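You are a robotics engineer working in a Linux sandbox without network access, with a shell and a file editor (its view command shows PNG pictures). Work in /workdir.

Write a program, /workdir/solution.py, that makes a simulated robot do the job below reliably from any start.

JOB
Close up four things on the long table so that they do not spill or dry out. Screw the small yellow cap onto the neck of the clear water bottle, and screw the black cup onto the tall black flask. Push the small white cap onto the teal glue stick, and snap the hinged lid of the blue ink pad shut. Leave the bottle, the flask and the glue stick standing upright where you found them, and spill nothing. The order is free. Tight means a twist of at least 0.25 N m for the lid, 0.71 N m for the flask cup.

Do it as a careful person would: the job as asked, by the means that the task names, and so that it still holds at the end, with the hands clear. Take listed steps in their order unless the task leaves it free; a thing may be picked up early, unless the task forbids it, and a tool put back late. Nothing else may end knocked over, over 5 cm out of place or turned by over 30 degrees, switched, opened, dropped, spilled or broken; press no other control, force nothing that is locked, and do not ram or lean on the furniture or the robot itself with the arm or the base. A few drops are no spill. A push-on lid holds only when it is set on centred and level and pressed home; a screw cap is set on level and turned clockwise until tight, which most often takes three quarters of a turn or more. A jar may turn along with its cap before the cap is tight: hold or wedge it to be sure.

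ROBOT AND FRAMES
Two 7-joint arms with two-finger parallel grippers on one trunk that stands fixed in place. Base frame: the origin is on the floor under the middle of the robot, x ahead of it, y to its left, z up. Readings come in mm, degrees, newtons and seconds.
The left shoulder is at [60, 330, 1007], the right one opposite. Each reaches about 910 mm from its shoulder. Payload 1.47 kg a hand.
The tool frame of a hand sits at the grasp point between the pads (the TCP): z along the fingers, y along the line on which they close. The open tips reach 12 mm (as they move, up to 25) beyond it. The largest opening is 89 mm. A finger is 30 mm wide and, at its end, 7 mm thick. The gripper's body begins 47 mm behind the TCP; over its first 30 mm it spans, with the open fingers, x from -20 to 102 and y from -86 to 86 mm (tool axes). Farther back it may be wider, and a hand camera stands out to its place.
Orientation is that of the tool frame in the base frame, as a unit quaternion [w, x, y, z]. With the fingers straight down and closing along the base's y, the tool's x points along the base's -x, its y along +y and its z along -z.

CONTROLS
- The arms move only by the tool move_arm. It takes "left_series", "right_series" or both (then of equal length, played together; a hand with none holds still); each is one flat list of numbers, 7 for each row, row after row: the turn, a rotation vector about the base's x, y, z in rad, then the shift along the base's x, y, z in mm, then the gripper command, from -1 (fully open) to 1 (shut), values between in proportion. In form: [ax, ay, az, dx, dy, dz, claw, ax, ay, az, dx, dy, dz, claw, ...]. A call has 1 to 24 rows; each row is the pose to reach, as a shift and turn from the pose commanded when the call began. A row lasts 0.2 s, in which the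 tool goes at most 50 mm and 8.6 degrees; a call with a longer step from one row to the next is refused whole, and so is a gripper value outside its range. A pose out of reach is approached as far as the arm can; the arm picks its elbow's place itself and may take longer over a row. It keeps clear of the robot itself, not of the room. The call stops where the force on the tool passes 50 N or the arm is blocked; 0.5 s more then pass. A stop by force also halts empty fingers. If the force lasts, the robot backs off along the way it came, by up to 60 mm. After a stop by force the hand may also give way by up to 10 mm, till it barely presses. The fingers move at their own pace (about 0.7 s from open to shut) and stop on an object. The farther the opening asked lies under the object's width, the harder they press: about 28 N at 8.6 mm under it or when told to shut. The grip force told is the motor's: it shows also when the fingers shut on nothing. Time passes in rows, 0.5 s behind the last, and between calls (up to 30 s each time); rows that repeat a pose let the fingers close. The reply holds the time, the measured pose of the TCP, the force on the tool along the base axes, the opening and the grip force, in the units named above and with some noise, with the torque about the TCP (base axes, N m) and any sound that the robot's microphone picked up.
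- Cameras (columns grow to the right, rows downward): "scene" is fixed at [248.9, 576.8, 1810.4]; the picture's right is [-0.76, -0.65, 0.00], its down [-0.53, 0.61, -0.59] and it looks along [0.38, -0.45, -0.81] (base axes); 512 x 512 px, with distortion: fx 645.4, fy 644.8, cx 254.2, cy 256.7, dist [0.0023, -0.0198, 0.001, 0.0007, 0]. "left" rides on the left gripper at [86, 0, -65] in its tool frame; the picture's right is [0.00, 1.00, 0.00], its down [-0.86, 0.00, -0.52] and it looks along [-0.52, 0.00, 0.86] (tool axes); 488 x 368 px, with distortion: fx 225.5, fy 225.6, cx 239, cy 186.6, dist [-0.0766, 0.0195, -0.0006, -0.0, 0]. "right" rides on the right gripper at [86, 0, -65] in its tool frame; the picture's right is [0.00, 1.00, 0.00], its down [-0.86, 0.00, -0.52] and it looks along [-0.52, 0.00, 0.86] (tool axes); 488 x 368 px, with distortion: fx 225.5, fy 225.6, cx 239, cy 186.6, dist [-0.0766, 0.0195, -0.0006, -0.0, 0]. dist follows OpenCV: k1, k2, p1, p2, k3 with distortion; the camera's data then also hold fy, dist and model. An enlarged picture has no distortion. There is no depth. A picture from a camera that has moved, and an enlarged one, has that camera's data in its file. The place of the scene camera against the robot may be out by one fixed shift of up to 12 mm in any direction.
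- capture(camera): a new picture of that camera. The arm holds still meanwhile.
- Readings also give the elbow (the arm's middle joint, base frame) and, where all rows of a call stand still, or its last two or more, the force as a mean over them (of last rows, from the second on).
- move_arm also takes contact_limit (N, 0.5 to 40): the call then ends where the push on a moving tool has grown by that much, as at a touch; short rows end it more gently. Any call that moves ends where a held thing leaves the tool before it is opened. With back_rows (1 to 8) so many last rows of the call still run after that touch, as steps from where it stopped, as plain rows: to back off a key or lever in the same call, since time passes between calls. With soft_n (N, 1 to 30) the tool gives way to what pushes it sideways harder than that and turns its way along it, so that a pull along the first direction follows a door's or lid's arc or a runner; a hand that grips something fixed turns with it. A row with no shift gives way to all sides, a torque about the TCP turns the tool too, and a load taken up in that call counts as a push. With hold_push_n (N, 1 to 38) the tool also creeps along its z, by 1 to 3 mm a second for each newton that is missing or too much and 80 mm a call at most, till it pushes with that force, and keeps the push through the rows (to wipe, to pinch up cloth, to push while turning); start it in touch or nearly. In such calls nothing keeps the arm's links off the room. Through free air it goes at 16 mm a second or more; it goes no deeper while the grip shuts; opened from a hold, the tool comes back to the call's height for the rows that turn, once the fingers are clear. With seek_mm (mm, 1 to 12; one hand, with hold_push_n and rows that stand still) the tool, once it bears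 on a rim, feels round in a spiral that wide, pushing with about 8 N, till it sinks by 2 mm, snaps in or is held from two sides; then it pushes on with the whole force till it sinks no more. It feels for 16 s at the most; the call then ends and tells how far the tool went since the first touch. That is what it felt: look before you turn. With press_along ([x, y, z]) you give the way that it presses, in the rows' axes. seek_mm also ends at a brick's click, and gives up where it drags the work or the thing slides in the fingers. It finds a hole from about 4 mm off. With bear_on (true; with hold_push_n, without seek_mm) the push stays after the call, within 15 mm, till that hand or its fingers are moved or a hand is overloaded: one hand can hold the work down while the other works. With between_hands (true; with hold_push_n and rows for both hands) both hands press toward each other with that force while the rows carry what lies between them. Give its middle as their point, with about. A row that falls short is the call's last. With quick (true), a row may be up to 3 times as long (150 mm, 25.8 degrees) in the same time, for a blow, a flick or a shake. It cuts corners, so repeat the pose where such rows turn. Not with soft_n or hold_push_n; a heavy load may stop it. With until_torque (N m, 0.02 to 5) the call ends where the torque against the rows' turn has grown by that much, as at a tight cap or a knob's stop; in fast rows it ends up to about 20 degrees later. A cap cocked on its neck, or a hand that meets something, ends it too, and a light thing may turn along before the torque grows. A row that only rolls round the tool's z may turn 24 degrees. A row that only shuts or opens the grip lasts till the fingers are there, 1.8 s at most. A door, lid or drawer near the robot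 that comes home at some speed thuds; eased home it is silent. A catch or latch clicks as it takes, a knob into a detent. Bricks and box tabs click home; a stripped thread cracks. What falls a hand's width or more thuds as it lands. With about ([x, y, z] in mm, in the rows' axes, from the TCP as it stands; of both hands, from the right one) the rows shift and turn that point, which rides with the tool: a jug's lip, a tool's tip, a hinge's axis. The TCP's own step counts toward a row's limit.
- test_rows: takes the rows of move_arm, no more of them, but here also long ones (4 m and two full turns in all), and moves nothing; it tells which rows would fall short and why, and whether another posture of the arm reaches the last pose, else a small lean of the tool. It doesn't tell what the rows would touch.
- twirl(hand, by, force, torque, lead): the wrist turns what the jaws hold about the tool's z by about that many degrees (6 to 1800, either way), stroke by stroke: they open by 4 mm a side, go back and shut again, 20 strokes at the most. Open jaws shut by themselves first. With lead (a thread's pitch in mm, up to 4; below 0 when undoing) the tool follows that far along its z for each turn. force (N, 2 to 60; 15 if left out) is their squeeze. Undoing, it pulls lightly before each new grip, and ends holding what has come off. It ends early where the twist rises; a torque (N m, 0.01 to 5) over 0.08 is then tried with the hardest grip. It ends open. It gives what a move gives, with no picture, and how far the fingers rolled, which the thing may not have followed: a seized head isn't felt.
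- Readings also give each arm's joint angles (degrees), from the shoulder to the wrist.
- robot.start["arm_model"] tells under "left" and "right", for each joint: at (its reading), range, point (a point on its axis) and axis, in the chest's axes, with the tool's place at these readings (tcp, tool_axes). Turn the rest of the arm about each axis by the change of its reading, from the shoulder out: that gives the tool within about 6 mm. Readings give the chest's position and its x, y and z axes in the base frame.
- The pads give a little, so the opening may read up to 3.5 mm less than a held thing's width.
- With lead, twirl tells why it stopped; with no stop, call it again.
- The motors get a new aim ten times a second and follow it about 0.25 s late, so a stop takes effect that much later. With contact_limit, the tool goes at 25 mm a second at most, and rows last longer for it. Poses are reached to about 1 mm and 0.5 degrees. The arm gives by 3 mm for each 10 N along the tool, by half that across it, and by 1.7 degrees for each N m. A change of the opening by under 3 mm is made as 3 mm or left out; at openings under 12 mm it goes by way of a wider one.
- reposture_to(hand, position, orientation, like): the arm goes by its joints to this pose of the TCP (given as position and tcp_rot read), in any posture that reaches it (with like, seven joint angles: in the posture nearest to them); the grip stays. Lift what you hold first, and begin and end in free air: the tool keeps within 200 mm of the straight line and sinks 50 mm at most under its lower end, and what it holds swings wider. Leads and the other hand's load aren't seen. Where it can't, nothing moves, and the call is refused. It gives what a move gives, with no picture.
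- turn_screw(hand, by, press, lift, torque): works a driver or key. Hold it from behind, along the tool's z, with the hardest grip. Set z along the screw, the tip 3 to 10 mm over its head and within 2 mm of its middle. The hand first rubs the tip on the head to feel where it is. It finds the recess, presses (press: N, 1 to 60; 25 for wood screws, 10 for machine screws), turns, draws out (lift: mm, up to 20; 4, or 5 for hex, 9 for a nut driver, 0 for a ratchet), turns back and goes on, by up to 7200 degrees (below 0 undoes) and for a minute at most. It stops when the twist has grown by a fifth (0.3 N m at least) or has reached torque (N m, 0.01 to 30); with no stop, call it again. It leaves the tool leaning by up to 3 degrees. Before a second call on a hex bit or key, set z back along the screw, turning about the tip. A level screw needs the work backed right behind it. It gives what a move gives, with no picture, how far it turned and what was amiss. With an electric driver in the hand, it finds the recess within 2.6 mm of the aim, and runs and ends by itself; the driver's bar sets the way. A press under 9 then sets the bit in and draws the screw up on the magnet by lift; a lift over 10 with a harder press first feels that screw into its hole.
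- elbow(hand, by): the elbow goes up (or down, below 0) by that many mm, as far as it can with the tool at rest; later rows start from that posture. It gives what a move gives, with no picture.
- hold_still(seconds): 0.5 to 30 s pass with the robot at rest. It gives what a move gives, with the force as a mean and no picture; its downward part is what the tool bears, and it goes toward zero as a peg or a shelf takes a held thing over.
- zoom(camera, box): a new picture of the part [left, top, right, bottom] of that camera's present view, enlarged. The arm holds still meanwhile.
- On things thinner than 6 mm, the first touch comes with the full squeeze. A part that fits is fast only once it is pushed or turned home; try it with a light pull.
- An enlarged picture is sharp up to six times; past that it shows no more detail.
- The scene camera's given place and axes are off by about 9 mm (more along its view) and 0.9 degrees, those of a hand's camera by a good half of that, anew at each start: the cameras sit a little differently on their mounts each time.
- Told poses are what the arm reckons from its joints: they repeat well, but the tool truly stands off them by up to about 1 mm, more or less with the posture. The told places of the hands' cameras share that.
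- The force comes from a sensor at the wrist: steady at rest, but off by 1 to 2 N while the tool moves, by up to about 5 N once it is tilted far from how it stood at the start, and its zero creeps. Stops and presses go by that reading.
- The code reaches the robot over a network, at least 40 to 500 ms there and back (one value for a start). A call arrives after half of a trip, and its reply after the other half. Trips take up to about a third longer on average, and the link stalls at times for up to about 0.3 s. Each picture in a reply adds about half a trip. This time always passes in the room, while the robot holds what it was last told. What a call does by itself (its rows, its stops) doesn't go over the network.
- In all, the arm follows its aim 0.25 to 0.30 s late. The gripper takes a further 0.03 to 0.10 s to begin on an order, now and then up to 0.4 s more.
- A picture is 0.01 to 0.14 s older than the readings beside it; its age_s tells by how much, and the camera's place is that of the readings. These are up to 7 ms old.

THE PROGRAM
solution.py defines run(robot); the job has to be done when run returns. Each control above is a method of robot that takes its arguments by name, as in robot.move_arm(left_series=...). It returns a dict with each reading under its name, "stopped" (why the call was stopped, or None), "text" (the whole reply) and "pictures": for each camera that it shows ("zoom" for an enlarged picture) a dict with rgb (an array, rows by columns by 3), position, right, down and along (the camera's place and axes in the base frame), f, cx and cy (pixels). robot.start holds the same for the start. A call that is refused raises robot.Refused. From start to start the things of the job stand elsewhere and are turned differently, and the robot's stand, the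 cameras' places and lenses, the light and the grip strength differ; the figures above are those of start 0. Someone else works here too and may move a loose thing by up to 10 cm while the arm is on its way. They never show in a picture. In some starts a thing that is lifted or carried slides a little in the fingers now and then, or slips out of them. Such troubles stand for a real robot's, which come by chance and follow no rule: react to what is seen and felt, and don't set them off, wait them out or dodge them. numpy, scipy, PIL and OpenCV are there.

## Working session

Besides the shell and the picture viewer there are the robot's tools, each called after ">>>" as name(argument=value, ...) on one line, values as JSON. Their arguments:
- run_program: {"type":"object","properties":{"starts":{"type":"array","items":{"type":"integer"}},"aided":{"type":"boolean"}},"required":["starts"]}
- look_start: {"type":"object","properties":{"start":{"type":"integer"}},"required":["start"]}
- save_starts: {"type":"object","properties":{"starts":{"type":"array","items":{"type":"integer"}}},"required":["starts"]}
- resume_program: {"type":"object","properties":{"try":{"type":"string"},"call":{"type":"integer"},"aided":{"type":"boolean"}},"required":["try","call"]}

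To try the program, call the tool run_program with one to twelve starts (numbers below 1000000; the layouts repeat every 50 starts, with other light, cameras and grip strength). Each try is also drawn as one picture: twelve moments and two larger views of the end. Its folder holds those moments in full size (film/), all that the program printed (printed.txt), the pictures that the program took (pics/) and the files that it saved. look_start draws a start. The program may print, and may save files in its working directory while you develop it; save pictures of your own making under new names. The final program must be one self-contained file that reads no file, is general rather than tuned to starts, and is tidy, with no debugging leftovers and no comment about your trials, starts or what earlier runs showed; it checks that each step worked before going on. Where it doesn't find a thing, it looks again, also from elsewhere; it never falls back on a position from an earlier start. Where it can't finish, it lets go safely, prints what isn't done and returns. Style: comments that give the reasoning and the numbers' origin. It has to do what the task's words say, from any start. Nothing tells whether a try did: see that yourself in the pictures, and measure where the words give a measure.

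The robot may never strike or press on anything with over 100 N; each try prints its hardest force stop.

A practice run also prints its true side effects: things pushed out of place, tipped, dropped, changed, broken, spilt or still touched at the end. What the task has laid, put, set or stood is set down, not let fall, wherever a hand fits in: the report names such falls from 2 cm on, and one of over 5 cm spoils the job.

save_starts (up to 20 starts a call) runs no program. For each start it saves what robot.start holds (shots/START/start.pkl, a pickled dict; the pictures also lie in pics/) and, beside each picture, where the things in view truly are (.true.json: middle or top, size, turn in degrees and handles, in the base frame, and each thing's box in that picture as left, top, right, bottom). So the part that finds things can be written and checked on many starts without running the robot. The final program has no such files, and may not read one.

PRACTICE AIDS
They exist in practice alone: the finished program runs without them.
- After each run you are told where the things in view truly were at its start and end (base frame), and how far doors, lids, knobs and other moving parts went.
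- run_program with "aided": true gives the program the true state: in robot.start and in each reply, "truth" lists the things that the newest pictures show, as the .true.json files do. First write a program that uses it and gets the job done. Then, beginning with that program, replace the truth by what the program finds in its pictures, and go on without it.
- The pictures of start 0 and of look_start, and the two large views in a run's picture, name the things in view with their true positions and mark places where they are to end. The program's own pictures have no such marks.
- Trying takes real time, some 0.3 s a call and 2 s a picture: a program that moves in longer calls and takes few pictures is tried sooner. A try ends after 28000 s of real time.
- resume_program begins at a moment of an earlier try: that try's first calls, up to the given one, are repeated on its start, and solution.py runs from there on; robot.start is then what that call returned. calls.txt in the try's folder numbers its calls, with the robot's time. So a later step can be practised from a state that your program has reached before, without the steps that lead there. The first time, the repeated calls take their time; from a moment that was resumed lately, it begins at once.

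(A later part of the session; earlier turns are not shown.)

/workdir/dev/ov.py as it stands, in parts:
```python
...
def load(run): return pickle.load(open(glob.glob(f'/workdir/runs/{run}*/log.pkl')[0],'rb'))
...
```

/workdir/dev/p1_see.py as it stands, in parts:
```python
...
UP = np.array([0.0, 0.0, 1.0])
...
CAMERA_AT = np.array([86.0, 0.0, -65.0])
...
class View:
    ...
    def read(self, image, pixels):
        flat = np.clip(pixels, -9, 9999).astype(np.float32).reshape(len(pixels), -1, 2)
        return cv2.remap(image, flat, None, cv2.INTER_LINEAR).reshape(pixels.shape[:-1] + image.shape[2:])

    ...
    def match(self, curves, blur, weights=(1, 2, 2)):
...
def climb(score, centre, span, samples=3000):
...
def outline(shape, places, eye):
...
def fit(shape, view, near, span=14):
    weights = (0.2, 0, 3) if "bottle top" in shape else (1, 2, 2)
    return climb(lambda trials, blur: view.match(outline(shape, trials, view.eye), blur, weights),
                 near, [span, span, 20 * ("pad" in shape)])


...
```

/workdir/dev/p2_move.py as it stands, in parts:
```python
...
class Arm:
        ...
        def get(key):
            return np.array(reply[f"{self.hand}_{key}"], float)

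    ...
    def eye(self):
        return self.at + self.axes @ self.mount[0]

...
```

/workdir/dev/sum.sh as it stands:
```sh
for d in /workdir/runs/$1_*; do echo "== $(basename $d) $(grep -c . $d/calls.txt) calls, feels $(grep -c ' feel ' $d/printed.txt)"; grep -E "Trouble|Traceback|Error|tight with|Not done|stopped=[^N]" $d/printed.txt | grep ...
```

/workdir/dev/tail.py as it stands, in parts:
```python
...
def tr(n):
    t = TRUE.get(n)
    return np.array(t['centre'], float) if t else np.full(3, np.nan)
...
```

```bash
cd /workdir; bash dev/sum.sh 029; grep -h "bear\|in_hand\|All four" runs/029_*/printed.txt | cut -c1-260
```

```text
== 029_start50 373 calls, feels 0
  #119 move_arm stopped=stopped in row 6 (left hand): the held thing left the tool; the commanded pose is now the measured one heard=None
Trouble: stopped in row 6 (left hand): the held thing left the tool; the commanded pose is now the measured one
The yellow cap is on the water bottle, tight with 0.42 N m.
Trouble: the flask no longer hangs free
The black cup is on the flask, tight with 1.01 N m.
== 029_start57 297 calls, feels 0
The yellow cap is on the water bottle, tight with 0.40 N m.
The black cup is on the flask, tight with 0.92 N m.
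Trouble: it found no way there; nothing moved
== 029_start59 413 calls, feels 3
The yellow cap is on the water bottle, tight with 0.38 N m.
The black cup is on the flask, tight with 0.93 N m.
== 029_start60 325 calls, feels 1
The yellow cap is on the water bottle, tight with 0.41 N m.
The black cup is on the flask, tight with 0.93 N m.
  #54 in_hand white q0.48 foot[-17.8, 0.0, 27.4] d[-1.0, 0.5, -0.7, -0.9] None
  #92 bear F0 [-0.2, 0.0, -4.3, -0.05, -0.05, 0.05] dFz [-0.1, -0.1, 0.5, 0.2, 0.0, 0.2, 0.2, -0.2] dT [0.05, 0.02, 0.05, 0.04, 0.05, 0.04, 0.08, 0.02]
  #162 in_hand yellow q0.72 foot[-0.0, -0.0, 26.2] d[-0.2, 0.4, 0.0, -0.6] None
  #210 bear F0 [0.0, 0.4, -4.1, -0.11, -0.01, 0.04] dFz [0.1, 0.0, 0.3, 0.4, 0.1, 0.3, 0.1, 0.0] dT [0.04, 0.05, 0.03, 0.04, 0.03, 0.06, 0.09, 0.04]
  #231 bear F0 [0.9, 1.9, 2.6, 0.0, 0.05, -0.03] dFz [1.4, -0.1] dT [0.73, 0.47]
  #266 bear F0 [0.3, 0.4, -7.7, -0.05, 0.04, -0.02] dFz [0.2, 0.1, 0.2, 0.1, 0.3, 0.1, 0.2, 0.2, 0.3, 0.3, 0.3] dT [0.02, 0.01, 0.01, 0.04, 0.03, 0.01, 0.01, 0.05, 0.01, 0.01, 0.02]
  #298 in_hand cup q0.43 foot[-0.7, -0.0, 55.6] d[0.0, 0.4, 0.0, 0.7] None
  #365 bear F0 [0.8, 0.1, -7.8, 0.01, 0.12, 0.0] dFz [0.0, 0.1, 0.1, 0.1, 0.1, 0.2, 0.1, 0.1, 0.3, 0.0] dT [0.04, 0.03, 0.03, 0.04, 0.04, 0.03, 0.04, 0.05, 0.04, 0.03]
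All four are closed and in their places.
  #25 in_hand white q0.48 foot[-0.6, -0.0, 33.3] d[0.1, -0.0, 0.6, 0.1] None
  #89 bear F0 [0.1, -0.1, -4.1, 0.03, 0.02, -0.01] dFz [0.1, 0.2, 0.3, 0.2, 0.0, 0.1, 0.2, 0.2, 0.2] dT [0.04, 0.06, 0.01, 0.08, 0.04, 0.03, 0.03, 0.02, 0.05]
  #123 in_hand yellow q0.70 foot[-0.4, 0.0, 27.1] d[-0.4, 0.0, 0.7, -0.8] None
  #174 bear F0 [0.1, -0.2, -3.7, 0.05, 0.04, 0.01] dFz [-0.4, -0.3, -0.3, -0.1, -0.2, 0.1, -0.3, -0.3, 0.1] dT [0.01, 0.09, 0.1, 0.03, 0.09, 0.03, 0.04, 0.06, 0.03]
  #196 bear F0 [0.5, 0.0, -6.7, -0.01, 0.09, -0.01] dFz [0.3, -0.2, -0.1, 0.0, 0.0] dT [0.04, 0.01, 0.05, 0.04, 0.01]
  #228 in_hand cup q0.44 foot[0.8, -0.0, 55.2] d[-0.9, 0.0, 1.6, 0.0] None
  #290 bear F0 [0.6, 0.1, -7.3, -0.03, 0.11, -0.02] dFz [0.1, -0.3, 0.5, -0.2] dT [0.04, 0.01, 0.02, 0.05]
All four are closed and in their places.
  #55 in_hand white q0.45 foot[-10.9, 0.0, 30.8] d[-2.0, 0.1, 3.9, 0.2] None
  #64 in_hand white q0.47 foot[-10.9, 0.0, 30.8] d[-2.0, 0.1, 3.9, 0.3] None
  #149 bear F0 [0.3, -0.4, -3.5, 0.07, 0.08, 0.02] dFz [-0.1, 0.0, 0.1, 0.0, 0.0, 0.0, 0.1, -0.1, 0.0, 0.3, 0.0, 0.0, -0.1, 0.0, 0.0, 0.0, 0.1, 0.0, -0.1, 0.1] dT [0.01, 0.03, 0.01, 0.04, 0.02, 0.02, 0.02, 0.02, 0.04, 0.04, 0.01, 0.01, 0.02, 0.02, 0.01, 0.01, 
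  #183 in_hand yellow q0.66 foot[-0.1, 0.0, 26.4] d[-1.5, 0.1, 3.5, -0.6] None
  #281 bear F0 [-0.1, -0.3, -4.2, 0.06, -0.01, 0.02] dFz [0.0, 0.0, 0.1, -0.1, 0.0, 0.0, -0.1, 0.0, -0.1, 0.2, 0.2, 0.1, 0.0, 0.1, 0.1, -0.1] dT [0.02, 0.02, 0.04, 0.06, 0.02, 0.01, 0.03, 0.02, 0.05, 0.01, 0.02, 0.02, 0.04, 0.01, 0.02, 0.03]
  #307 bear F0 [1.0, 0.2, -7.5, 0.0, 0.13, 0.01] dFz [0.3, 0.3, 0.3, 0.2, 0.2, 0.3, 0.5, 0.3, 0.2] dT [0.01, 0.06, 0.05, 0.05, 0.06, 0.05, 0.07, 0.05, 0.04]
  #340 in_hand cup q0.53 foot[-0.2, 0.0, 54.8] d[-0.2, -0.1, 0.1, -0.2] None
  #405 bear F0 [0.8, -0.3, -7.8, 0.07, 0.08, 0.03] dFz [0.3, 0.4, 0.4, 0.2, 0.7, 0.1, 0.2, 0.2, 0.3, 0.3] dT [0.03, 0.02, 0.02, 0.05, 0.03, 0.02, 0.06, 0.02, 0.02, 0.03]
All four are closed and in their places.
  #53 in_hand white q0.51 foot[-17.1, -0.0, 28.7] d[0.1, 0.0, -0.3, 0.1] None
  #93 bear F0 [0.1, 0.1, -4.6, -0.01, 0.01, 0.01] dFz [0.4, 0.2, -0.2, -0.1, 0.1, -0.1, -0.1, 0.1, 0.3, -0.1, 0.1, 0.1, 0.1] dT [0.07, 0.04, 0.02, 0.04, 0.05, 0.01, 0.07, 0.02, 0.05, 0.02, 0.05, 0.04, 0.03]
  #126 in_hand yellow q0.71 foot[0.4, 0.0, 26.5] d[-0.7, 0.2, -0.4, -1.6] None
  #192 bear F0 [0.1, 0.2, -4.7, -0.02, 0.01, -0.01] dFz [-0.1, 0.2, 0.0, 0.1, 0.1, -0.2, 0.0, 0.0, 0.4, 0.3, -0.2, -0.4, 0.2] dT [0.02, 0.05, 0.04, 0.02, 0.02, 0.03, 0.02, 0.05, 0.06, 0.01, 0.05, 0.06, 0.03]
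  #219 bear F0 [0.2, -0.7, -7.4, 0.07, 0.02, 0.01] dFz [0.0, 0.0, 0.3, 0.2, 0.3, 0.4, 0.1, 0.2, 0.3, 0.2] dT [0.02, 0.07, 0.08, 0.03, 0.05, 0.08, 0.07, 0.06, 0.08, 0.04]
  #253 in_hand cup q0.42 foot[-0.3, 0.0, 54.6] d[-0.2, -0.2, 0.4, -0.0] None
  #317 bear F0 [0.7, -0.5, -7.7, 0.03, 0.12, 0.0] dFz [0.3, 0.4, 0.0, 0.3, 0.2, 0.5, 0.4, 0.2, 0.0, 0.1] dT [0.03, 0.04, 0.04, 0.04, 0.03, 0.02, 0.05, 0.02, 0.03, 0.06]
All four are closed and in their places.
```

```bash
cd /workdir; sed -n '/STEP glue/,/survey/p' runs/029_start59/printed.txt | cut -c1-200; sed -n '/STEP bottle close_screw/,/survey/p' runs/029_start59/printed.txt | cut -c1-200 | grep -v stroke;  grep -B6 -A6 "no way there" runs/029_start57/printed.txt | cut -c1-200
```

```text
STEP glue close_glue cost 20 l[-22.9, 20.0, 0.0] l[-8.6, 20.0, 0.0] n0
  #44 l locate white q0.49 moved[-1.1, -1.1, 0.0] err[nan, nan] sag[-1.1, -0.5, -4.7]
  #47 grip white gap 24.5 f27.5 F[0.0, -0.2, 0.5]
  lifting [[579.0, 109.0, 768.0, -23.0], [659.0, 200.0, 768.0, -9.0], [659.0, 200.0, 876.0, -9.0], [691.0, 235.0, 876.0, -9.0], [691.0, 235.0, 876.0, -9.0]]
  #54 l locate glue top q0.61 moved[-0.8, -1.3, 0.0] err[nan, nan] sag[-1.4, -1.0, -5.0]
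  #55 in_hand white q0.45 foot[-10.9, 0.0, 30.8] d[-2.0, 0.1, 3.9, 0.2] None
  #60 touch False at[751.9, 224.3, 822.0] F[-0.1, 0.0, 2.5]
  #63 l locate glue top q0.63 moved[0.1, 0.2, 0.0] err[nan, nan] sag[-1.1, -0.8, -4.8]
  #64 in_hand white q0.47 foot[-10.9, 0.0, 30.8] d[-2.0, 0.1, 3.9, 0.3] None
  #69 touch True at[751.4, 224.7, 833.9] F[0.0, -0.2, 0.6]
  #81 touch True at[751.0, 225.1, 834.5] F[0.2, -0.1, 1.4]
   feel [[0.07, 0.0, 5.2], [0.02, 0.03, 0.02]]
  #93 touch True at[751.7, 225.2, 833.9] F[0.1, 0.0, 0.2]
  #105 touch True at[752.0, 224.6, 822.1] F[-0.2, -0.3, 1.8]
  #109 move_arm stopped=None heard=snap
  #110 press 820.5677644363744 at[753.2, 224.5, 821.0] F[0.5, -0.3, 4.4]
  #113 looks_closed glue True
  #114 l locate capped glue top q0.53 moved[1.2, -0.5, 0.0] err[nan, nan] sag[-1.4, -1.0, -5.0]
The white cap is pressed home on the glue stick.
#120 t190 survey pad 0.69[620, -112] bottle 0.11[616, 454] flask 0.43[764, -184] glue 0.61[754, 224] yellow 0.81[600, 368] cup 0.31[582, -372]
STEP bottle close_screw cost 120 r[51.8, 75.0, 180.0] l[4.2, 0.0, 0.0] l[-87.5, 0.0, 0.0] l[-27.5, 0.0, 0.0] n0
  #162 r locate bottle side q0.29 moved[1.3, 2.6, 0.0] err[nan, nan] sag[0.6, -0.1, -0.7]
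  #167 grip bottle gap 62.0 f27.4 F[0.9, -0.3, 3.5]
  #172 l locate yellow q0.50 moved[-1.1, -1.7, 0.0] err[nan, nan] sag[-2.5, -1.3, -4.3]
  #175 grip yellow gap 31.5 f28.6 F[0.0, -0.1, 0.3]
  lifting [[599.0, 369.0, 761.0, 4.0], [587.0, 230.0, 761.0, -87.0], [587.0, 230.0, 995.0, -87.0], [578.0, 122.0, 995.0, -87.0], [578.0, 122.0, 995.0, -87.0]]
  #182 l locate bottle top q0.60 moved[1.1, 1.0, 0.0] err[nan, nan] sag[-1.0, 1.0, -4.2]
  #183 in_hand yellow q0.66 foot[-0.1, 0.0, 26.4] d[-1.5, 0.1, 3.5, -0.6] None
  #186 touch True at[581.4, 59.5, 959.3] F[-0.1, -0.1, 0.4]
   feel [[-0.93, 0.47, 5.6], [0.12, 0.05, 0.01]]
  #199 touch True at[579.8, 60.6, 959.0] F[0.2, 0.1, 0.0]
  #212 touch True at[579.3, 60.5, 959.4] F[0.0, 0.0, 0.8]
   feel [[-0.5, 0.03, 5.6], [0.03, -0.06, 0.01]]
  #225 touch True at[580.2, 60.7, 952.8] F[0.9, -0.4, 0.7]
  #235 grip yellow gap 31.2 f28.1 F[0.4, 0.3, 0.3]
The yellow cap is on the water bottle, tight with 0.38 N m.
#255 t407 survey pad 0.55[620, -112] bottle 0.37[580, 60] flask 0.44[764, -184] glue 0.60[754, 224] cup 0.31[582, -372]
  #256 grip cup gap 73.5 f25.0 F[0.2, -0.1, 0.3]
  #257 stroke 120->4 push5 z974.6 T-0.49 F[0.1, 0.8, 0.3] j7 -153
  #258 stroke 6->3 push5 z974.7 T0.58 F[-1.4, -2.2, 4.7] j7 -150
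  #259 stroke 4->4 push5 z974.6 T0.74 F[-0.7, -1.5, 4.6] j7 -146
  #260 stroke 3->3 push5 z974.6 T0.90 F[-0.8, -1.4, 4.8] j7 -144
The black cup is on the flask, tight with 0.92 N m.
Trouble: it found no way there; nothing moved
#276 t526 survey pad 0.47[670, -10] bottle 0.46[776, 100] flask 0.41[622, -178] glue 0.49[588, 280]
STEP flask shift cost 10 r[14.0, 20.0, 0.0] n8
  #281 r locate capped flask top q0.49 moved[-0.1, 1.0, 0.0] err[nan, nan] sag[0.8, 0.6, -0.2]
  #285 grip flask gap 73.5 f26.1 F[0.2, 0.2, 0.6]
  #290 bear F0 [0.6, 0.1, -7.3, -0.03, 0.11, -0.02] dFz [0.1, -0.3, 0.5, -0.2] dT [0.04, 0.01, 0.02, 0.05]
  #291 touch True at[719.5, -165.0, 962.7] F[1.2, 0.2, -4.8]
```

```bash
cd /workdir; grep -h "^cal" runs/029_start59/printed.txt runs/023_start59/printed.txt; for d in runs/022_* runs/023_* runs/029_*; do echo -n "$(basename $d) "; python - "$d" <<'E'
import sys,re,numpy as np
t=open(sys.argv[1]+'/printed.txt').read()
for h in 'lr':
    s=np.array([eval(m) for m in re.findall(r'#\d+ %s locate .*sag(\[.*?\])'%h,t)]); print(h,s.mean(0).round(1),s.std(0).round(1),end=' ')
print()
E
done; ls shots | wc -l; python - <<'E'
import pickle,numpy as np
from scipy.spatial.transform import Rotation as R
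for s in (0,9,1,2,3):
    st=pickle.load(open(f'shots/{s}/start.pkl','rb'))
    for h in ('left','right'):
        p=st['pictures'][h]; A=R.from_quat(np.roll(st[h+'_tcp_rot'],-1)).as_matrix()
        print(s,h,((np.array(p['position'])-st[h+'_position'])@A).round(1),end=' ')
    print()
E
```

```text
cal left [4.6, 1.6, -12.2] [ 0.38 -0.33 -0.19] 0.49
cal right [2.5, 0.6, 3.4] [-0.16 -0.47  0.09] 0.55
cal left [4.6, 1.6, -12.2] [ 0.38 -0.33 -0.19] 0.49
cal right [2.4, 0.4, 3.4] [-0.17 -0.45 -0.01] 0.55
022_start11 l [ 1.5 -1.  -1.2] [0.3 0.2 0.2] r [ 1.   0.8 -0.3] [0.2 0.2 0.2] 
022_start23 l [ 1.1 -0.9 -0.9] [0.1 0.3 0.2] r [ 1.9  0.8 -0.5] [0.6 0.2 0.7] 
022_start27 l [ 1.7  0.1 -1.3] [0.2 0.2 0.1] r [ 0.4  0.8 -0.3] [0.1 0.1 0.1] 
022_start37 l [ 0.5  1.  -1. ] [0.2 0.2 0.3] r [ 1.2  0.9 -1. ] [0.6 0.4 0.7] 
022_start41 l [ 1.   0.7 -0.9] [0.2 0.  0.2] r [ 0.1  0.5 -0. ] [0.2 0.2 0.3] 
022_start43 l [ 2.2  1.2 -2.2] [0.7 1.3 0.7] r [-0.2  0.4 -0.3] [0.3 0.2 0.2] 
022_start45 l [ 1.1  0.7 -1.1] [0.2 0.1 0.2] r [ 0.   0.6 -0.3] [0.1 0.2 0.1] 
022_start8 l [-0.4 -0.9 -1. ] [0.2 0.2 0.2] r [ 0.6 -0.2 -0.2] [0.2 0.1 0.3] 
023_start50 l [ 0.1  1.3 -1.3] [0.2 0.2 0.2] r [-0.2  0.1 -0.2] [0.2 0.2 0.2] 
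023_start51 l [ 0.6 -1.4 -1.1] [0.2 0.2 0.3] r [ 0.8  0.1 -0.4] [0.2 0.3 0.2] 
023_start52 l [-0.8 -0.6 -1.1] [0.1 0.2 0.2] r [ 0.4 -0.4 -0.3] [0.2 0.3 0.2] 
023_start53 l [ 0.5  0.8 -0.9] [0.3 0.2 0.2] r [-0.1  0.3 -0.1] [0.1 0.2 0.2] 
023_start55 l [ 1.6  0.2 -1.2] [0.3 0.3 0.2] r [ 0.2  0.7 -0.3] [0.1 0.2 0.2] 
023_start56 l [ 1.1 -1.2 -1.1] [0.2 0.2 0.2] r [ 0.9  0.3 -0.3] [0.1 0.1 0.1] 
023_start57 l [ 0.8 -1.4 -1.3] [0.2 0.2 0.2] r [ 0.9  0.4 -0.3] [0.1 0.1 0.3] 
023_start59 l [-0.9 -1.3 -4.1] [1.3 1.1 1.4] r [ 0.5 -0.5 -0.1] [0.1 0.2 0.1] 
029_start50 l [-0.   1.2 -1.2] [0.2 0.2 0.1] r [-0.2  0.1 -0.2] [0.1 0.2 0.2] 
029_start57 l [ 0.8 -1.5 -1.1] [0.1 0.2 0.1] r [ 0.8  0.3 -0.2] [0.2 0.2 0.2] 
029_start59 l [-1.  -1.1 -4.2] [1.1 1.  1.4] r [ 0.6 -0.4 -0.4] [0.1 0.2 0.2] 
029_start60 l [-0.9  0.3 -1.1] [0.4 0.2 0.1] r [ 0.1 -0.4 -0.3] [0.2 0.2 0.2] 
50
0 left [ 87.2  -0.2 -64.2] 0 right [ 86.3  -0.6 -64.6] 
9 left [ 87.6  -0.9 -63.7] 9 right [ 86.3  -0.4 -64.6] 
1 left [ 85.8  -1.3 -63.4] 1 right [ 85.8  -0.1 -64.5] 
2 left [ 87.    1.3 -63.8] 2 right [ 87.   -0.2 -65. ] 
3 left [ 85.3  -0.5 -63.8] 3 right [ 86.3   0.3 -64.7] 
```

```bash
cd /workdir; python - <<'E'
import sys; sys.path.insert(0,'dev')
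from ov import *
for run in ('029_start59','022_start43'):
    L=load(run)
    for e in L:
        if e['hand']=='left':
            v=View(e['pic'],e['mount']); print(e['n'],e['sag'].round(1),(e['sag']@v.tool).round(1),v.tcp.round(),v.tool[:,2].round(2),e['tag'] and e['tag'][:2], e['pic'].get('age_s'))
E
```

```text
2 [-0.3  0.7 -4.5] [-0.6  0.5  4.5] [ 346.  184. 1206.] [-0.  0. -1.] None 0.041
7 [-0.1 -1.3 -5. ] [-2.8  1.2  4.1] [ 400.  389. 1225.] [ 0.59 -0.16 -0.79] None 0.021
13 [-1.  -2.8 -4.3] [-2.8 -0.4  4.3] [680. -87. 901.] [ 0.24 -0.19 -0.95] ('locate', 'pad') 0.038
33 [-1.1 -3.1 -4.2] [-3.2 -0.3  4.3] [567. -86. 858.] [ 0.24 -0.19 -0.95] None 0.041
38 [ 0.1 -1.  -4.8] [-2.7  0.9  4. ] [ 446.  389. 1226.] [ 0.6  -0.16 -0.79] None 0.052
44 [-1.1 -0.5 -4.7] [-2.4  0.9  4.1] [556. 120. 818.] [ 0.32 -0.13 -0.94] ('locate', 'white') 0.026
54 [-1.4 -1.  -5. ] [-2.8  1.2  4.2] [690. 234. 876.] [ 0.34 -0.05 -0.94] ('locate', 'glue') 0.053
55 [-1.4 -1.  -5. ] [-2.8  1.2  4.2] [690. 234. 876.] [ 0.34 -0.05 -0.94] ('held', 'white') 0.032
63 [-1.1 -0.8 -4.8] [-2.6  0.9  4.2] [691. 235. 876.] [ 0.34 -0.06 -0.94] ('locate', 'glue') 0.03
64 [-1.  -0.8 -4.8] [-2.5  0.9  4.2] [691. 235. 876.] [ 0.34 -0.06 -0.94] ('held', 'white') 0.045
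113 [-1.4 -1.  -4.8] [-2.8  1.2  4.1] [728. 228. 884.] [ 0.34 -0.05 -0.94] None 0.049
114 [-1.4 -1.  -5. ] [-2.9  1.2  4.3] [728. 228. 884.] [ 0.34 -0.05 -0.94] ('locate', 'glue') 0.027
119 [-0.  -0.9 -4.6] [-2.7  0.9  3.8] [ 445.  389. 1226.] [ 0.59 -0.16 -0.79] None 0.036
125 [-1.3 -0.9 -4.9] [-3.   0.8  4.1] [591. 449. 996.] [ 0.34  0.04 -0.94] ('locate', 'bottle') 0.039
156 [ 0.  -1.3 -4.5] [-2.5  1.3  3.8] [ 446.  389. 1225.] [ 0.59 -0.16 -0.79] None 0.033
172 [-2.5 -1.3 -4.3] [-2.6  1.1  4.3] [597. 370. 817.] [-0. -0. -1.] ('locate', 'yellow') 0.05
182 [-1.   1.  -4.2] [-1.1  1.   4.2] [579. 124. 995.] [-0. -0. -1.] ('locate', 'bottle') 0.051
183 [-1.   0.9 -4.2] [-1.   1.   4.2] [579. 124. 995.] [-0. -0. -1.] ('held', 'yellow') 0.04
254 [-0.1 -1.  -4.8] [-2.8  1.   3.9] [ 445.  389. 1225.] [ 0.59 -0.16 -0.79] None 0.033
260 [-1.1 -0.7 -4.5] [-2.2  1.1  4. ] [ 558.   73. 1001.] [ 0.3  -0.16 -0.94] ('locate', 'bottle') 0.025
288 [ 0.1 -1.1 -4.8] [-2.7  1.   4. ] [ 445.  389. 1225.] [ 0.59 -0.16 -0.79] None 0.034
314 [ 0.3 -1.3 -4.6] [-2.3  1.2  4. ] [ 446.  389. 1225.] [ 0.59 -0.16 -0.79] None 0.042
320 [ 2.2 -2.7 -0.1] [-0.8 -1.1  3.2] [ 490. -184.  873.] [ 0.82 -0.52 -0.26] ('locate', 'flask') 0.037
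321 [ 2.2 -2.7  0.1] [-1.  -1.1  3.2] [ 490. -184.  873.] [ 0.82 -0.52 -0.26] None 0.046
385 [ 0.3 -1.1 -4.4] [-2.3  0.9  3.8] [ 445.  389. 1225.] [ 0.59 -0.16 -0.79] None 0.034
412 [ 0.6 -1.2 -4.7] [-2.2  1.   4.2] [ 446.  389. 1225.] [ 0.59 -0.16 -0.79] None 0.035
2 [-0.1  3.4 -2.5] [3.2 1.  2.5] [ 341.  618. 1192.] [-0. -0. -1.] None 0.023
7 [ 2.8  0.7 -0.5] [ 1.6 -1.4  2. ] [ 403.  391. 1229.] [ 0.6  -0.16 -0.79] None 0.013
13 [ 2.   3.1 -2.4] [ 3.7 -0.6  2.3] [674.  56. 899.] [ 0.26 -0.16 -0.95] ('locate', 'pad') 0.024
30 [ 2.3  3.1 -2.5] [ 3.9 -0.4  2.5] [561.  58. 856.] [ 0.26 -0.16 -0.95] ('locate', 'pad') 0.045
35 [ 3.   0.7 -0.5] [ 1.9 -1.4  2.1] [ 455.  390. 1229.] [ 0.59 -0.16 -0.79] None 0.02
41 [ 2.8  0.9 -1.5] [ 2.  -1.2  2.4] [776. 248. 995.] [ 0.34 -0.04 -0.94] ('locate', 'bottle') 0.043
54 [ 3.2  0.5 -0.6] [ 2.  -1.3  2.3] [ 455.  390. 1229.] [ 0.6  -0.16 -0.79] None 0.028
68 [ 2.8  1.6 -2.3] [ 3.1 -0.8  2.3] [599. 474. 815.] [ 0.  0. -1.] ('locate', 'yellow') 0.016
78 [ 0.8 -0.9 -2.5] [ 1.  -0.7  2.5] [570. 179. 994.] [-0. -0. -1.] ('locate', 'bottle') 0.019
79 [ 0.8 -1.  -2.5] [ 1.1 -0.6  2.5] [570. 179. 994.] [-0. -0. -1.] ('held', 'yellow') 0.019
108 [ 3.   0.8 -0.7] [ 1.7 -1.6  2.2] [ 455.  390. 1229.] [ 0.59 -0.16 -0.79] None 0.038
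114 [ 3.1  0.9 -0.9] [ 2.1 -1.3  2.3] [540. 123. 993.] [ 0.53 -0.06 -0.85] ('locate', 'bottle') 0.034
127 [ 3.   0.2 -0.8] [ 1.8 -1.   2.4] [ 454.  391. 1229.] [ 0.6  -0.16 -0.79] None 0.044
133 [ 2.7 -0.2 -1.9] [ 1.6 -1.3  2.6] [ 695.  -48. 1015.] [ 0.29 -0.17 -0.94] ('locate', 'flask') 0.036
148 [ 2.8  0.4 -0.8] [ 1.5 -1.1  2.3] [ 455.  390. 1229.] [ 0.6  -0.16 -0.79] None 0.027
154 [ 1.5  1.  -3.5] [3.2 1.6 1.7] [ 483. -126.  866.] [ 0.84 -0.47 -0.25] ('locate', 'flask') 0.032
243 [ 3.   0.4 -0.7] [ 1.8 -1.2  2.2] [ 455.  391. 1229.] [ 0.6  -0.16 -0.79] None 0.038
264 [ 3.   0.1 -0.6] [ 1.8 -0.8  2.3] [ 455.  390. 1229.] [ 0.59 -0.16 -0.79] None 0.019
299 [ 3.   0.1 -0.5] [ 1.9 -0.8  2.2] [ 455.  390. 1229.] [ 0.6  -0.16 -0.79] None 0.015
```

>>> save_starts(starts=[59,57,50,51,52,53,55,56,60])

```text
shots/59: start.pkl, pics/000_scene.true.json, pics/000_right.true.json, pics/000_left.true.json
shots/57: start.pkl, pics/000_scene.true.json, pics/000_right.true.json, pics/000_left.true.json
shots/50: start.pkl, pics/000_scene.true.json, pics/000_right.true.json, pics/000_left.true.json
shots/51: start.pkl, pics/000_scene.true.json, pics/000_right.true.json, pics/000_left.true.json
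shots/52: start.pkl, pics/000_scene.true.json, pics/000_right.true.json, pics/000_left.true.json
shots/53: start.pkl, pics/000_scene.true.json, pics/000_right.true.json, pics/000_left.true.json
shots/55: start.pkl, pics/000_scene.true.json, pics/000_right.true.json, pics/000_left.true.json
shots/56: start.pkl, pics/000_scene.true.json, pics/000_right.true.json, pics/000_left.true.json
shots/60: start.pkl, pics/000_scene.true.json, pics/000_right.true.json, pics/000_left.true.json
```

```bash
cd /workdir; python - <<'E'
import pickle,numpy as np,os
from scipy.spatial.transform import Rotation as R
CA=np.array([[0, 1, 0], [-0.8558, 0, -0.5173], [-0.5173, 0, 0.8558]]).T
rows=[]
for s in sorted(int(x) for x in os.listdir('shots')):
    st=pickle.load(open(f'shots/{s}/start.pkl','rb')); o=[s]
    for h in ('left','right'):
        p=st['pictures'][h]; A=R.from_quat(np.roll(st[h+'_tcp_rot'],-1)).as_matrix()
        told=np.array([p['right'],p['down'],p['along']]).T
        o+=list((np.array(p['position'])-st[h+'_position'])@A-(86,0,-65))+list(np.degrees(R.from_matrix(A.T@told@CA.T).as_rotvec()))
    rows.append(o)
rows=np.array(rows); np.set_printoptions(suppress=True,linewidth=200,precision=1)
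print(rows[[0,1,2,3,4,5,6,7,8,9,43]]); print(rows[50:]); print(rows[:,1:].mean(0),rows[:,1:].std(0),abs(rows[:,1:]).max(0))
E
```

```text
[[ 0.   1.2 -0.2  0.8 -0.  -0.   0.   0.3 -0.6  0.4 -0.   0.  -0.1]
 [ 1.  -0.2 -1.3  1.6  0.1 -0.  -0.1 -0.2 -0.1  0.5  0.1 -0.1 -0.1]
 [ 2.   1.   1.3  1.2  0.   0.   0.1  1.  -0.2 -0.   0.1  0.   0.1]
 [ 3.  -0.7 -0.5  1.2  0.   0.1 -0.1  0.3  0.3  0.3  0.1  0.1 -0. ]
 [ 4.  -0.4 -1.3  1.4 -0.1  0.   0.1 -0.2  0.2  0.5  0.  -0.   0.1]
 [ 5.   0.2  1.3  1.2  0.   0.   0.   1.   0.1  0.6 -0.   0.1  0. ]
 [ 6.  -0.1 -1.2  1.4  0.1 -0.1  0.  -0.2  0.1  0.6  0.  -0.   0. ]
 [ 7.   0.  -1.3  0.9 -0.   0.   0.  -0.3  0.   0.4 -0.   0.  -0. ]
 [ 8.   1.3 -0.8  1.3  0.   0.   0.1 -0.1 -0.6  0.3 -0.   0.   0. ]
 [ 9.   1.6 -0.9  1.3 -0.1  0.  -0.1  0.3 -0.4  0.4 -0.   0.  -0.1]
 [43.   1.6  1.3  2.5  0.1 -0.1 -0.1  0.6  0.4  0.5  0.   0.  -0.1]]
[[50.   0.7  1.6  1.2 -0.  -0.  -0.   1.   0.1  0.8 -0.   0.  -0. ]
 [51.   0.  -1.3  1.5  0.1 -0.  -0.  -0.1  0.3  0.2  0.1 -0.  -0. ]
 [52.   1.3 -0.3  0.9  0.  -0.  -0.   0.3 -0.7  0.5  0.1  0.  -0.1]
 [53.   0.   0.7  1.1  0.   0.1  0.   0.8  0.1  0.4 -0.   0.1  0. ]
 [55.  -1.1  0.7  1.7 -0.1  0.1 -0.   0.5  0.6  0.2 -0.   0.1 -0. ]
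 [56.  -0.5 -1.1  1.2 -0.1  0.1 -0.1 -0.2  0.5  0.4 -0.   0.   0. ]
 [57.   0.3 -1.8  1.3 -0.2 -0.  -0.1  0.   0.3  0.6 -0.2 -0.  -0.1]
 [59.  -0.9 -0.9  4.3  0.   0.  -0.  -0.  -0.5  0.2  0.1  0.  -0. ]
 [60.   1.5  0.4  1.4  0.  -0.1  0.   0.6 -0.5  0.5  0.  -0.1  0.1]]
[ 0.2 -0.   1.3 -0.   0.   0.   0.4  0.1  0.5  0.   0.   0. ] [0.9 1.  0.5 0.1 0.1 0.1 0.6 0.4 0.3 0.1 0.1 0.1] [2.6 1.8 4.3 0.2 0.1 0.1 2.4 0.8 1.7 0.2 0.1 0.1]
```

```bash
cd /workdir; python - <<'E'
import sys,glob,re; sys.path.insert(0,'dev')
from ov import *
np.set_printoptions(suppress=True,linewidth=200,precision=1)
seen=set()
for d in sorted(glob.glob('runs/02[0-9]_*')):
    s=d.split('start')[1]
    if s in seen or not glob.glob(d+'/log.pkl'): continue
    t=open(d+'/printed.txt').read()
    if 'cal left' not in t: continue
    seen.add(s); L=pickle.load(open(d+'/log.pkl','rb')); o=s+' '
    for h in ('left','right'):
        S=np.array([e['sag']@View(e['pic'],e['mount']).tool for e in L if e['hand']==h])
        m=[e for e in L if e['hand']==h][-1]['mount']
        o+=f"{h[0]} sag{S.mean(0)} sd{S.std(0)} mount{m[0]-CAMERA_AT} |{np.linalg.norm(m[0]-CAMERA_AT):.1f}| "
    print(o)
E
```

```text
12 l sag[-0.3 -0.3  0.8] sd[0.4 0.6 0.3] mount[ 4.9  3.4 -3.1] |6.8| r sag[0.1 0.1 0.3] sd[0.3 0.2 0.2] mount[ 4.3  4.5 -7.3] |9.6| 
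24 l sag[-0.6  0.8  1. ] sd[0.7 0.6 0.3] mount[-0.3  0.4 -2. ] |2.1| r sag[0.5 0.2 0.4] sd[0.4 0.3 0.4] mount[1.6 0.5 1.9] |2.5| 
4 l sag[0.9 0.4 1.5] sd[0.6 0.5 0.3] mount[1.3 0.2 2.6] |2.9| r sag[ 0.8 -0.4  0.6] sd[0.3 0.3 0.3] mount[ 0.3 -1.3 -3.4] |3.6| 
11 l sag[1.  0.3 1.8] sd[0.6 0.6 0.4] mount[ 4.6 -1.   5.6] |7.3| r sag[ 0.8 -0.3  0.7] sd[0.3 0.3 0.5] mount[ 0.1 -2.6 -8.7] |9.0| 
23 l sag[0.9 0.3 1.4] sd[0.4 0.5 0.3] mount[-3.1 -0.3 -0.8] |3.2| r sag[ 2.  -0.5  1.5] sd[0.4 0.5 0.3] mount[-1.7  0.5 -8.5] |8.7| 
27 l sag[ 1.1 -0.5  1.6] sd[0.5 0.5 0.3] mount[-2.2  1.3  2.9] |3.9| r sag[ 0.7 -0.7  0.6] sd[0.4 0.4 0.4] mount[-2.2  5.1  9.9] |11.3| 
37 l sag[ 0.1 -0.8  1. ] sd[0.5 0.5 0.3] mount[ 2.1  1.3 -6.6] |7.1| r sag[ 1.6 -0.3  1.3] sd[0.2 0.3 0.5] mount[-3.4 -3.  -5.6] |7.2| 
41 l sag[ 0.2 -0.9  1.1] sd[0.5 0.5 0.3] mount[ 7.5 -8.2 -5.2] |12.3| r sag[ 0.3 -0.5  0.4] sd[0.2 0.3 0.3] mount[-4.  10.4  3.5] |11.6| 
43 l sag[ 2.1 -0.8  2.3] sd[0.8 0.8 0.2] mount[-5.5  1.3 -2.5] |6.2| r sag[ 0.1 -0.4  0.2] sd[0.3 0.5 0.2] mount[ 4.7  3.8 -1.1] |6.1| 
45 l sag[ 0.4 -0.8  1.2] sd[0.7 0.5 0.3] mount[-4.4  5.5  3.3] |7.8| r sag[ 0.3 -0.5  0.5] sd[0.4 0.4 0.2] mount[-4.   2.3 -3.9] |6.0| 
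8 l sag[-0.4  0.6  0.8] sd[0.7 0.7 0.3] mount[-2.3 -4.9 -1.2] |5.5| r sag[0.6 0.3 0.3] sd[0.4 0.2 0.3] mount[ 6.1  3.7 -8.5] |11.1| 
50 l sag[-0.  -0.8  0.8] sd[0.9 0.9 0.5] mount[ 6.8  1.5 -3.4] |7.8| r sag[ 0.  -0.1  0.1] sd[0.3 0.3 0.3] mount[-0.3 -1.5 -1.5] |2.2| 
51 l sag[0.6 0.9 1.3] sd[0.6 0.6 0.3] mount[-0.7  2.2 -1. ] |2.5| r sag[ 0.7 -0.1  0.7] sd[0.3 0.3 0.3] mount[-2.7 -2.9 -4.2] |5.7| 
52 l sag[-0.2  0.8  0.7] sd[0.8 0.4 0.4] mount[  0.3   0.7 -10.2] |10.2| r sag[0.4 0.4 0.4] sd[0.4 0.3 0.2] mount[-3.3 -4.3  5.3] |7.5| 
53 l sag[ 0.1 -0.6  0.8] sd[0.5 0.6 0.2] mount[ 2.6  3.5 -3.6] |5.7| r sag[ 0.  -0.4  0.1] sd[0.2 0.3 0.2] mount[ 1.   0.7 -5.1] |5.2| 
55 l sag[ 0.6 -0.5  1.7] sd[0.5 0.7 0.5] mount[-5.5 -1.2  0.2] |5.6| r sag[ 0.5 -0.7  0.4] sd[0.3 0.3 0.2] mount[-7.   0.2  9.2] |11.6| 
56 l sag[0.7 0.7 1.5] sd[0.4 0.8 0.3] mount[-0.  -7.1  1.5] |7.2| r sag[ 0.7 -0.3  0.8] sd[0.4 0.4 0.3] mount[-0.7 -8.1  7.2] |10.8| 
57 l sag[0.8 1.  1.5] sd[0.5 0.8 0.3] mount[-2.9  4.7  0.1] |5.5| r sag[ 0.9 -0.3  0.9] sd[0.4 0.3 0.3] mount[-3.  -0.8  3.4] |4.6| 
59 l sag[-2.3  0.8  4.1] sd[0.8 0.6 0.3] mount[  4.6   1.6 -12.2] |13.1| r sag[0.7 0.2 0.3] sd[0.4 0.4 0.2] mount[2.4 0.4 3.4] |4.2| 
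33 l sag[0.4 0.8 1.2] sd[0.3 0.4 0.4] mount[-0.4 -0.7  4.7] |4.8| r sag[ 0.6 -0.2  0.9] sd[0.1 0.3 0.2] mount[-0.5 -2.6 -7.8] |8.2| 
6 l sag[0.4 1.  1.5] sd[0.5 0.5 0.4] mount[-10.9  -5.2   9.8] |15.5| r sag[ 0.8 -0.2  0.9] sd[0.2 0.2 0.2] mount[-1.   0.   3.3] |3.4| 
60 l sag[-0.7 -0.   0.6] sd[0.7 0.6 0.5] mount[ 2.9 -3.7  4.2] |6.3| r sag[0.1 0.4 0.4] sd[0.2 0.2 0.3] mount[ 3.6 -0.2 -2.7] |4.5| 
```

```bash
cd /workdir; python - <<'E'
import sys,glob,re; sys.path.insert(0,'dev')
from ov import *
np.set_printoptions(suppress=True,linewidth=200,precision=2)
H={'yellow':8,'white':20,'cup':40,'glue':70,'bottle':200,'flask':253,'pad':10}
X=[];Y=[];per={}
for d in sorted(glob.glob('runs/02[0-6]_*')):
    if not glob.glob(d+'/log.pkl'): continue
    t=open(d+'/printed.txt').read(); L=pickle.load(open(d+'/log.pkl','rb'))
    errs={int(n):e for n,e in re.findall(r'#(\d+) . locate .* err(\[.*?\])',t)}
    for h in ('left','right'):
        E=[e for e in L if e['hand']==h]
        c=np.mean([e['sag']@View(e['pic'],e['mount']).tool for e in E],0)
        for e in E:
            g=e['tag']
            if not g or g[0]!='locate' or 'side' in g[2] or g[1]=='pad' or e['n'] not in errs or 'nan' in errs[e['n']] or g[1] not in e['true']: continue
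            v=View(e['pic'],e['mount']); p=np.array(e['true'][g[1]]['centre'][:2]); tt=(p-v.eye[:2])/(v.eye[2]-720-H[g[1]])
            f=lambda s:s[:2]+s[2]*tt
            err=np.array(eval(errs[e['n']]))
            if np.abs(err).max()>6: continue
            X+=list(np.c_[f(v.tool@c),f(e['sag']-v.tool@c)]); Y+=list(err)
            per.setdefault((d[-7:],h),[]).append(np.r_[err@v.tool[:2,:2],f(v.tool@c)@v.tool[:2,:2]])
X=np.array(X);Y=np.array(Y); b=np.linalg.lstsq(X,Y,rcond=None)[0]; print(len(Y),b,Y.std(),(Y-X@b).std(),(Y-X.sum(1)).std(),(Y-X[:,0]).std(),X.std(0))
for k,v in per.items(): print(k,len(v),np.mean(v,0),np.std(v,0)[:2])
E
```

```text
282 [0.67 1.06] 1.1372835785021638 0.7758534860130368 0.7961907945355613 0.9108586878511453 [0.88 0.45]
('start12', 'left') 7 [-0.7   0.18  0.05 -0.26] [0.42 0.33]
('start12', 'right') 4 [0.44 0.28 0.22 0.08] [0.4  0.24]
('start24', 'left') 6 [-1.14  0.49 -0.2   0.77] [0.44 0.59]
('start24', 'right') 2 [-0.31  0.64  0.62  0.25] [0.56 0.13]
('_start4', 'left') 7 [0.38 0.3  1.27 0.43] [0.46 0.35]
('_start4', 'right') 4 [ 0.73 -0.26  0.94 -0.36] [0.22 0.43]
('start11', 'left') 7 [0.35 1.06 1.82 0.33] [0.16 0.8 ]
('start11', 'right') 4 [ 0.93 -0.2   0.96 -0.34] [0.24 0.39]
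('start23', 'left') 7 [0.79 0.09 1.33 0.28] [0.09 0.69]
('start23', 'right') 4 [ 1.87  0.52  2.18 -0.48] [0.39 0.3 ]
('start27', 'left') 7 [ 1.52  1.01  1.73 -0.44] [0.39 0.87]
('start27', 'right') 5 [ 0.18 -1.65  0.78 -0.65] [0.32 0.13]
('start37', 'left') 7 [-0.12 -0.92  0.51 -0.82] [0.76 0.53]
('start37', 'right') 4 [ 1.49  0.3   1.93 -0.34] [0.61 0.4 ]
('start41', 'left') 4 [ 0.26 -1.09  0.72 -0.93] [0.9  0.46]
('start41', 'right') 10 [ 0.1  -0.    0.39 -0.46] [0.15 0.2 ]
('start43', 'left') 5 [ 1.83 -0.59  2.83 -0.8 ] [0.71 0.51]
('start43', 'right') 6 [-0.4   0.55  0.23 -0.39] [0.38 0.23]
('start45', 'left') 6 [ 0.58 -0.52  0.82 -0.73] [1.07 0.53]
('start45', 'right') 5 [-0.07 -0.22  0.48 -0.52] [0.45 0.16]
('_start8', 'left') 7 [-0.22  0.64  0.02  0.58] [0.53 0.24]
('_start8', 'right') 4 [ 0.28 -0.57  0.65  0.29] [0.42 0.11]
('start33', 'left') 7 [-0.19  0.99  0.56  0.79] [0.43 0.96]
('start33', 'right') 1 [-1.9  -0.77  0.58 -0.19] [0. 0.]
('_start6', 'left') 8 [0.55 2.87 0.66 1.01] [0.87 0.87]
('_start6', 'right') 3 [-0.16  0.39  0.65 -0.21] [0.23 0.48]
```

```bash
cd /workdir; python - <<'E'
import sys,glob,re; sys.path.insert(0,'dev')
from ov import *
np.set_printoptions(suppress=True,linewidth=200,precision=2)
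per={}
for d in sorted(glob.glob('runs/02[0-6]_*')):
    if not glob.glob(d+'/log.pkl'): continue
    L=pickle.load(open(d+'/log.pkl','rb'))
    for e in L:
        g=e['tag']
        if not g or g[0]!='locate' or 'side' in g[2] or g[1]=='pad' or g[1] not in e['true']: continue
        shape=g[2].replace(' top','')+' top'*(g[1] in('glue','bottle','flask')); p=np.array(e['true'][g[1]]['centre'][:2]); r=[]
        for k in (0,1):
            v=View(dict(e['pic'],position=e['pic']['position']-k*e['sag']),e['mount'])
            b,q=fit(shape,v,np.r_[p,0],5); r+=list((b[:2]-p-(1-k)*e['sag'][:2])@v.tool[:2,:2])+[q]
        per.setdefault((shape,e['hand'][0]),[]).append(r)
for k,v in sorted(per.items()): print(k,len(v),np.mean(v,0),np.std(v,0))
E
```

```text
('bottle top', 'l') 20 [-0.53  0.18  0.72 -0.5   0.2   0.69] [0.4  0.52 0.05 0.48 0.54 0.04]
('bottle top', 'r') 3 [0.6  0.39 0.56 0.82 0.48 0.56] [0.11 0.29 0.01 0.15 0.27 0.01]
('capped bottle top', 'l') 10 [-0.52  0.12  0.75 -0.67  0.12  0.75] [0.41 0.64 0.05 0.4  0.63 0.04]
('capped bottle top', 'r') 1 [-0.14  0.5   0.7  -0.12  0.49  0.7 ] [0. 0. 0. 0. 0. 0.]
('capped flask top', 'r') 12 [ 0.04  0.23  0.55 -0.01  0.2   0.55] [0.4  0.57 0.06 0.41 0.59 0.06]
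('capped glue top', 'l') 9 [-0.58  0.18  0.73 -1.01  0.17  0.69] [0.61 0.55 0.03 0.72 0.54 0.06]
('capped glue top', 'r') 2 [-0.51  0.72  0.69 -0.49  0.72  0.69] [0.64 0.23 0.01 0.64 0.23 0.01]
('cup', 'r') 13 [-0.3   0.11  0.46 -0.3   0.06  0.46] [0.72 0.69 0.07 0.75 0.67 0.08]
('flask top', 'l') 5 [-0.12  0.07  0.24  0.19  1.18  0.26] [0.28 1.56 0.17 0.64 1.34 0.21]
('flask top', 'r') 22 [-0.35  0.02  0.62 -0.37  0.03  0.62] [0.35 0.68 0.03 0.34 0.7  0.03]
('glue top', 'l') 9 [-0.33  0.27  0.8  -0.43  0.28  0.76] [0.44 0.58 0.02 0.48 0.58 0.03]
('glue top', 'r') 2 [-0.24  0.75  0.75 -0.25  0.76  0.75] [0.08 0.12 0.01 0.08 0.11 0.  ]
('lying cup', 'r') 1 [-1.08  1.25  0.31 -1.11  1.25  0.31] [0. 0. 0. 0. 0. 0.]
('lying white', 'l') 4 [-0.7  -1.67  0.15  0.17 -0.94  0.13] [0.86 4.91 0.02 1.12 2.69 0.04]
('lying yellow', 'l') 4 [0.09 1.04 0.28 0.3  1.04 0.28] [1.39 1.36 0.07 1.41 1.35 0.06]
('upturned cup', 'r') 1 [-0.89  0.08  0.48 -0.91  0.09  0.49] [0. 0. 0. 0. 0. 0.]
('upturned white', 'l') 2 [-0.17  0.39  0.81  0.06  0.44  0.72] [0.4  1.09 0.01 0.47 1.12 0.03]
('upturned yellow', 'l') 2 [-0.35  1.01  0.8  -0.12  1.06  0.79] [0.1  1.09 0.01 0.04 1.14 0.01]
('white', 'l') 11 [-0.31  0.34  0.73 -0.63  0.34  0.7 ] [0.37 0.73 0.03 0.55 0.74 0.06]
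('white', 'r') 2 [-0.55  0.58  0.73 -0.57  0.57  0.73] [0.24 0.27 0.01 0.25 0.27 0.01]
('yellow', 'l') 13 [-0.06  0.42  0.81 -0.56  0.43  0.79] [0.43 0.57 0.03 0.61 0.57 0.03]
```

```bash
cd /workdir; cat > dev/t_dz.py <<'E'
import sys,glob,re; sys.path.insert(0,'dev')
from ov import *
np.set_printoptions(suppress=True,linewidth=200,precision=2)
for d in sorted(glob.glob('runs/022_*')+glob.glob('runs/029_*')+glob.glob('runs/023_start5[1256]')):
    L=pickle.load(open(d+'/log.pkl','rb')); o=d[-7:]
    for h in ('left','right'):
        R=[];S=[]
        for e in L:
            g=e['tag']
            if not g or e['hand']!=h or g[0]!='locate' or 'side' in g[2] or g[1]=='pad': continue
            shape=g[2].replace(' top','')+' top'*(g[1] in('glue','bottle','flask'))
            v=View(e['pic'],e['mount']); b,q=fit(shape,v,g[3],8); w=(0.2,0,3) if 'bottle top' in shape else (1,2,2)
            def sc(tr,bl): return v.match(outline(shape,tr*(1,1,0),v.eye)-tr[:,None,None,2:]*UP,bl,w)
            b,q2=climb(sc,b*(1,1,0),[5,5,7],3000); R.append(b[2]); S.append(e['sag'][2])
        o+=f" | {h[0]} sagz {np.mean(S):5.1f} eye should rise {np.median(R):5.1f} sd {np.std(R):.1f} n{len(R)}"
    print(o)
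E
python dev/t_dz.py
```

```text
start11 | l sagz  -1.2 eye should rise   0.3 sd 1.9 n7 | r sagz  -0.2 eye should rise  -0.6 sd 0.3 n4
start23 | l sagz  -0.9 eye should rise   0.4 sd 0.6 n7 | r sagz  -0.2 eye should rise  -0.2 sd 0.7 n4
start27 | l sagz  -1.3 eye should rise   0.5 sd 0.6 n7 | r sagz  -0.2 eye should rise   0.1 sd 0.7 n5
start37 | l sagz  -1.0 eye should rise   0.3 sd 0.3 n7 | r sagz  -0.4 eye should rise   0.7 sd 0.2 n4
start41 | l sagz  -0.9 eye should rise   0.6 sd 0.6 n4 | r sagz   0.0 eye should rise  -0.4 sd 0.7 n10
start43 | l sagz  -1.8 eye should rise   1.3 sd 0.5 n5 | r sagz  -0.3 eye should rise  -0.4 sd 0.6 n6
start45 | l sagz  -1.0 eye should rise  -0.2 sd 0.6 n6 | r sagz  -0.3 eye should rise  -0.9 sd 0.5 n5
_start8 | l sagz  -1.1 eye should rise  -0.3 sd 0.3 n7 | r sagz  -0.2 eye should rise  -0.3 sd 0.9 n4
start51 | l sagz  -1.1 eye should rise  -0.4 sd 0.2 n8 | r sagz  -0.4 eye should rise   0.8 sd 0.4 n2
start52 | l sagz  -1.1 eye should rise   0.1 sd 0.2 n4 | r sagz  -0.2 eye should rise  -0.6 sd 0.7 n5
start55 | l sagz  -1.1 eye should rise   0.1 sd 0.4 n5 | r sagz  -0.2 eye should rise  -0.6 sd 0.5 n4
start56 | l sagz  -1.0 eye should rise  -0.0 sd 0.8 n7 | r sagz  -0.3 eye should rise  -0.5 sd 0.3 n4
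start50 | l sagz  -1.2 eye should rise   1.3 sd 2.0 n4 | r sagz  -0.3 eye should rise   0.1 sd 0.6 n7
start57 | l sagz  -1.1 eye should rise   0.7 sd 0.4 n7 | r sagz  -0.2 eye should rise   1.2 sd 0.6 n4
start59 | l sagz  -4.7 eye should rise   3.5 sd 0.4 n8 | r sagz  -0.3 eye should rise  -0.1 sd 0.3 n4
start60 | l sagz  -1.1 eye should rise  -0.5 sd 2.1 n7 | r sagz  -0.3 eye should rise  -0.1 sd 0.1 n4
```

```bash
cd /workdir; sed -n '259,277p' runs/029_start57/calls.txt | tr '\n' ';'; grep -l "no way there" runs/*/printed.txt; grep -h "Trouble" runs/0[12][0-9]*/printed.txt | cut -c1-90 | sed 's/[0-9]\+/N/g' | sort | uniq -c | sort -rn | head -30
```

```text
259 499.4 s move_arm;260 500.9 s move_arm;261 502.9 s move_arm;262 504.2 s move_arm;263 506.2 s move_arm;264 507.7 s move_arm;265 509.1 s move_arm;266 512.2 s reposture_to;267 513.7 s move_arm;268 516.1 s move_arm;269 518.8 s move_arm;270 520.1 s move_arm;271 521.6 s move_arm;272 523.0 s move_arm;273 526.5 s reposture_to;274 526.7 s capture;275 527.0 s capture;276 530.5 s reposture_to;277 532.6 s move_arm;runs/029_start57/printed.txt
      4 Trouble: stopped in row N (left hand): the held thing left the tool; the commanded pose is
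      3 Trouble: the black cup jams N mm too high
      1 Trouble: the white cap is not where it was
      1 Trouble: the lid of the ink pad stopped N mm from shut
      1 Trouble: the flask no longer hangs free
      1 Trouble: the black cup does not go onto the flask
      1 Trouble: stopped in row N (right hand): the held thing left the tool; the commanded pose 
      1 Trouble: stopped in row N (right hand): the arm was blocked (forearm on something outside)
      1 Trouble: stopped in row N (left hand): the held thing left the tool; the commanded pose i
      1 Trouble: stopped in row N (left hand): the force on the tool changed by as much as was ask
      1 Trouble: it found no way there; nothing moved
```

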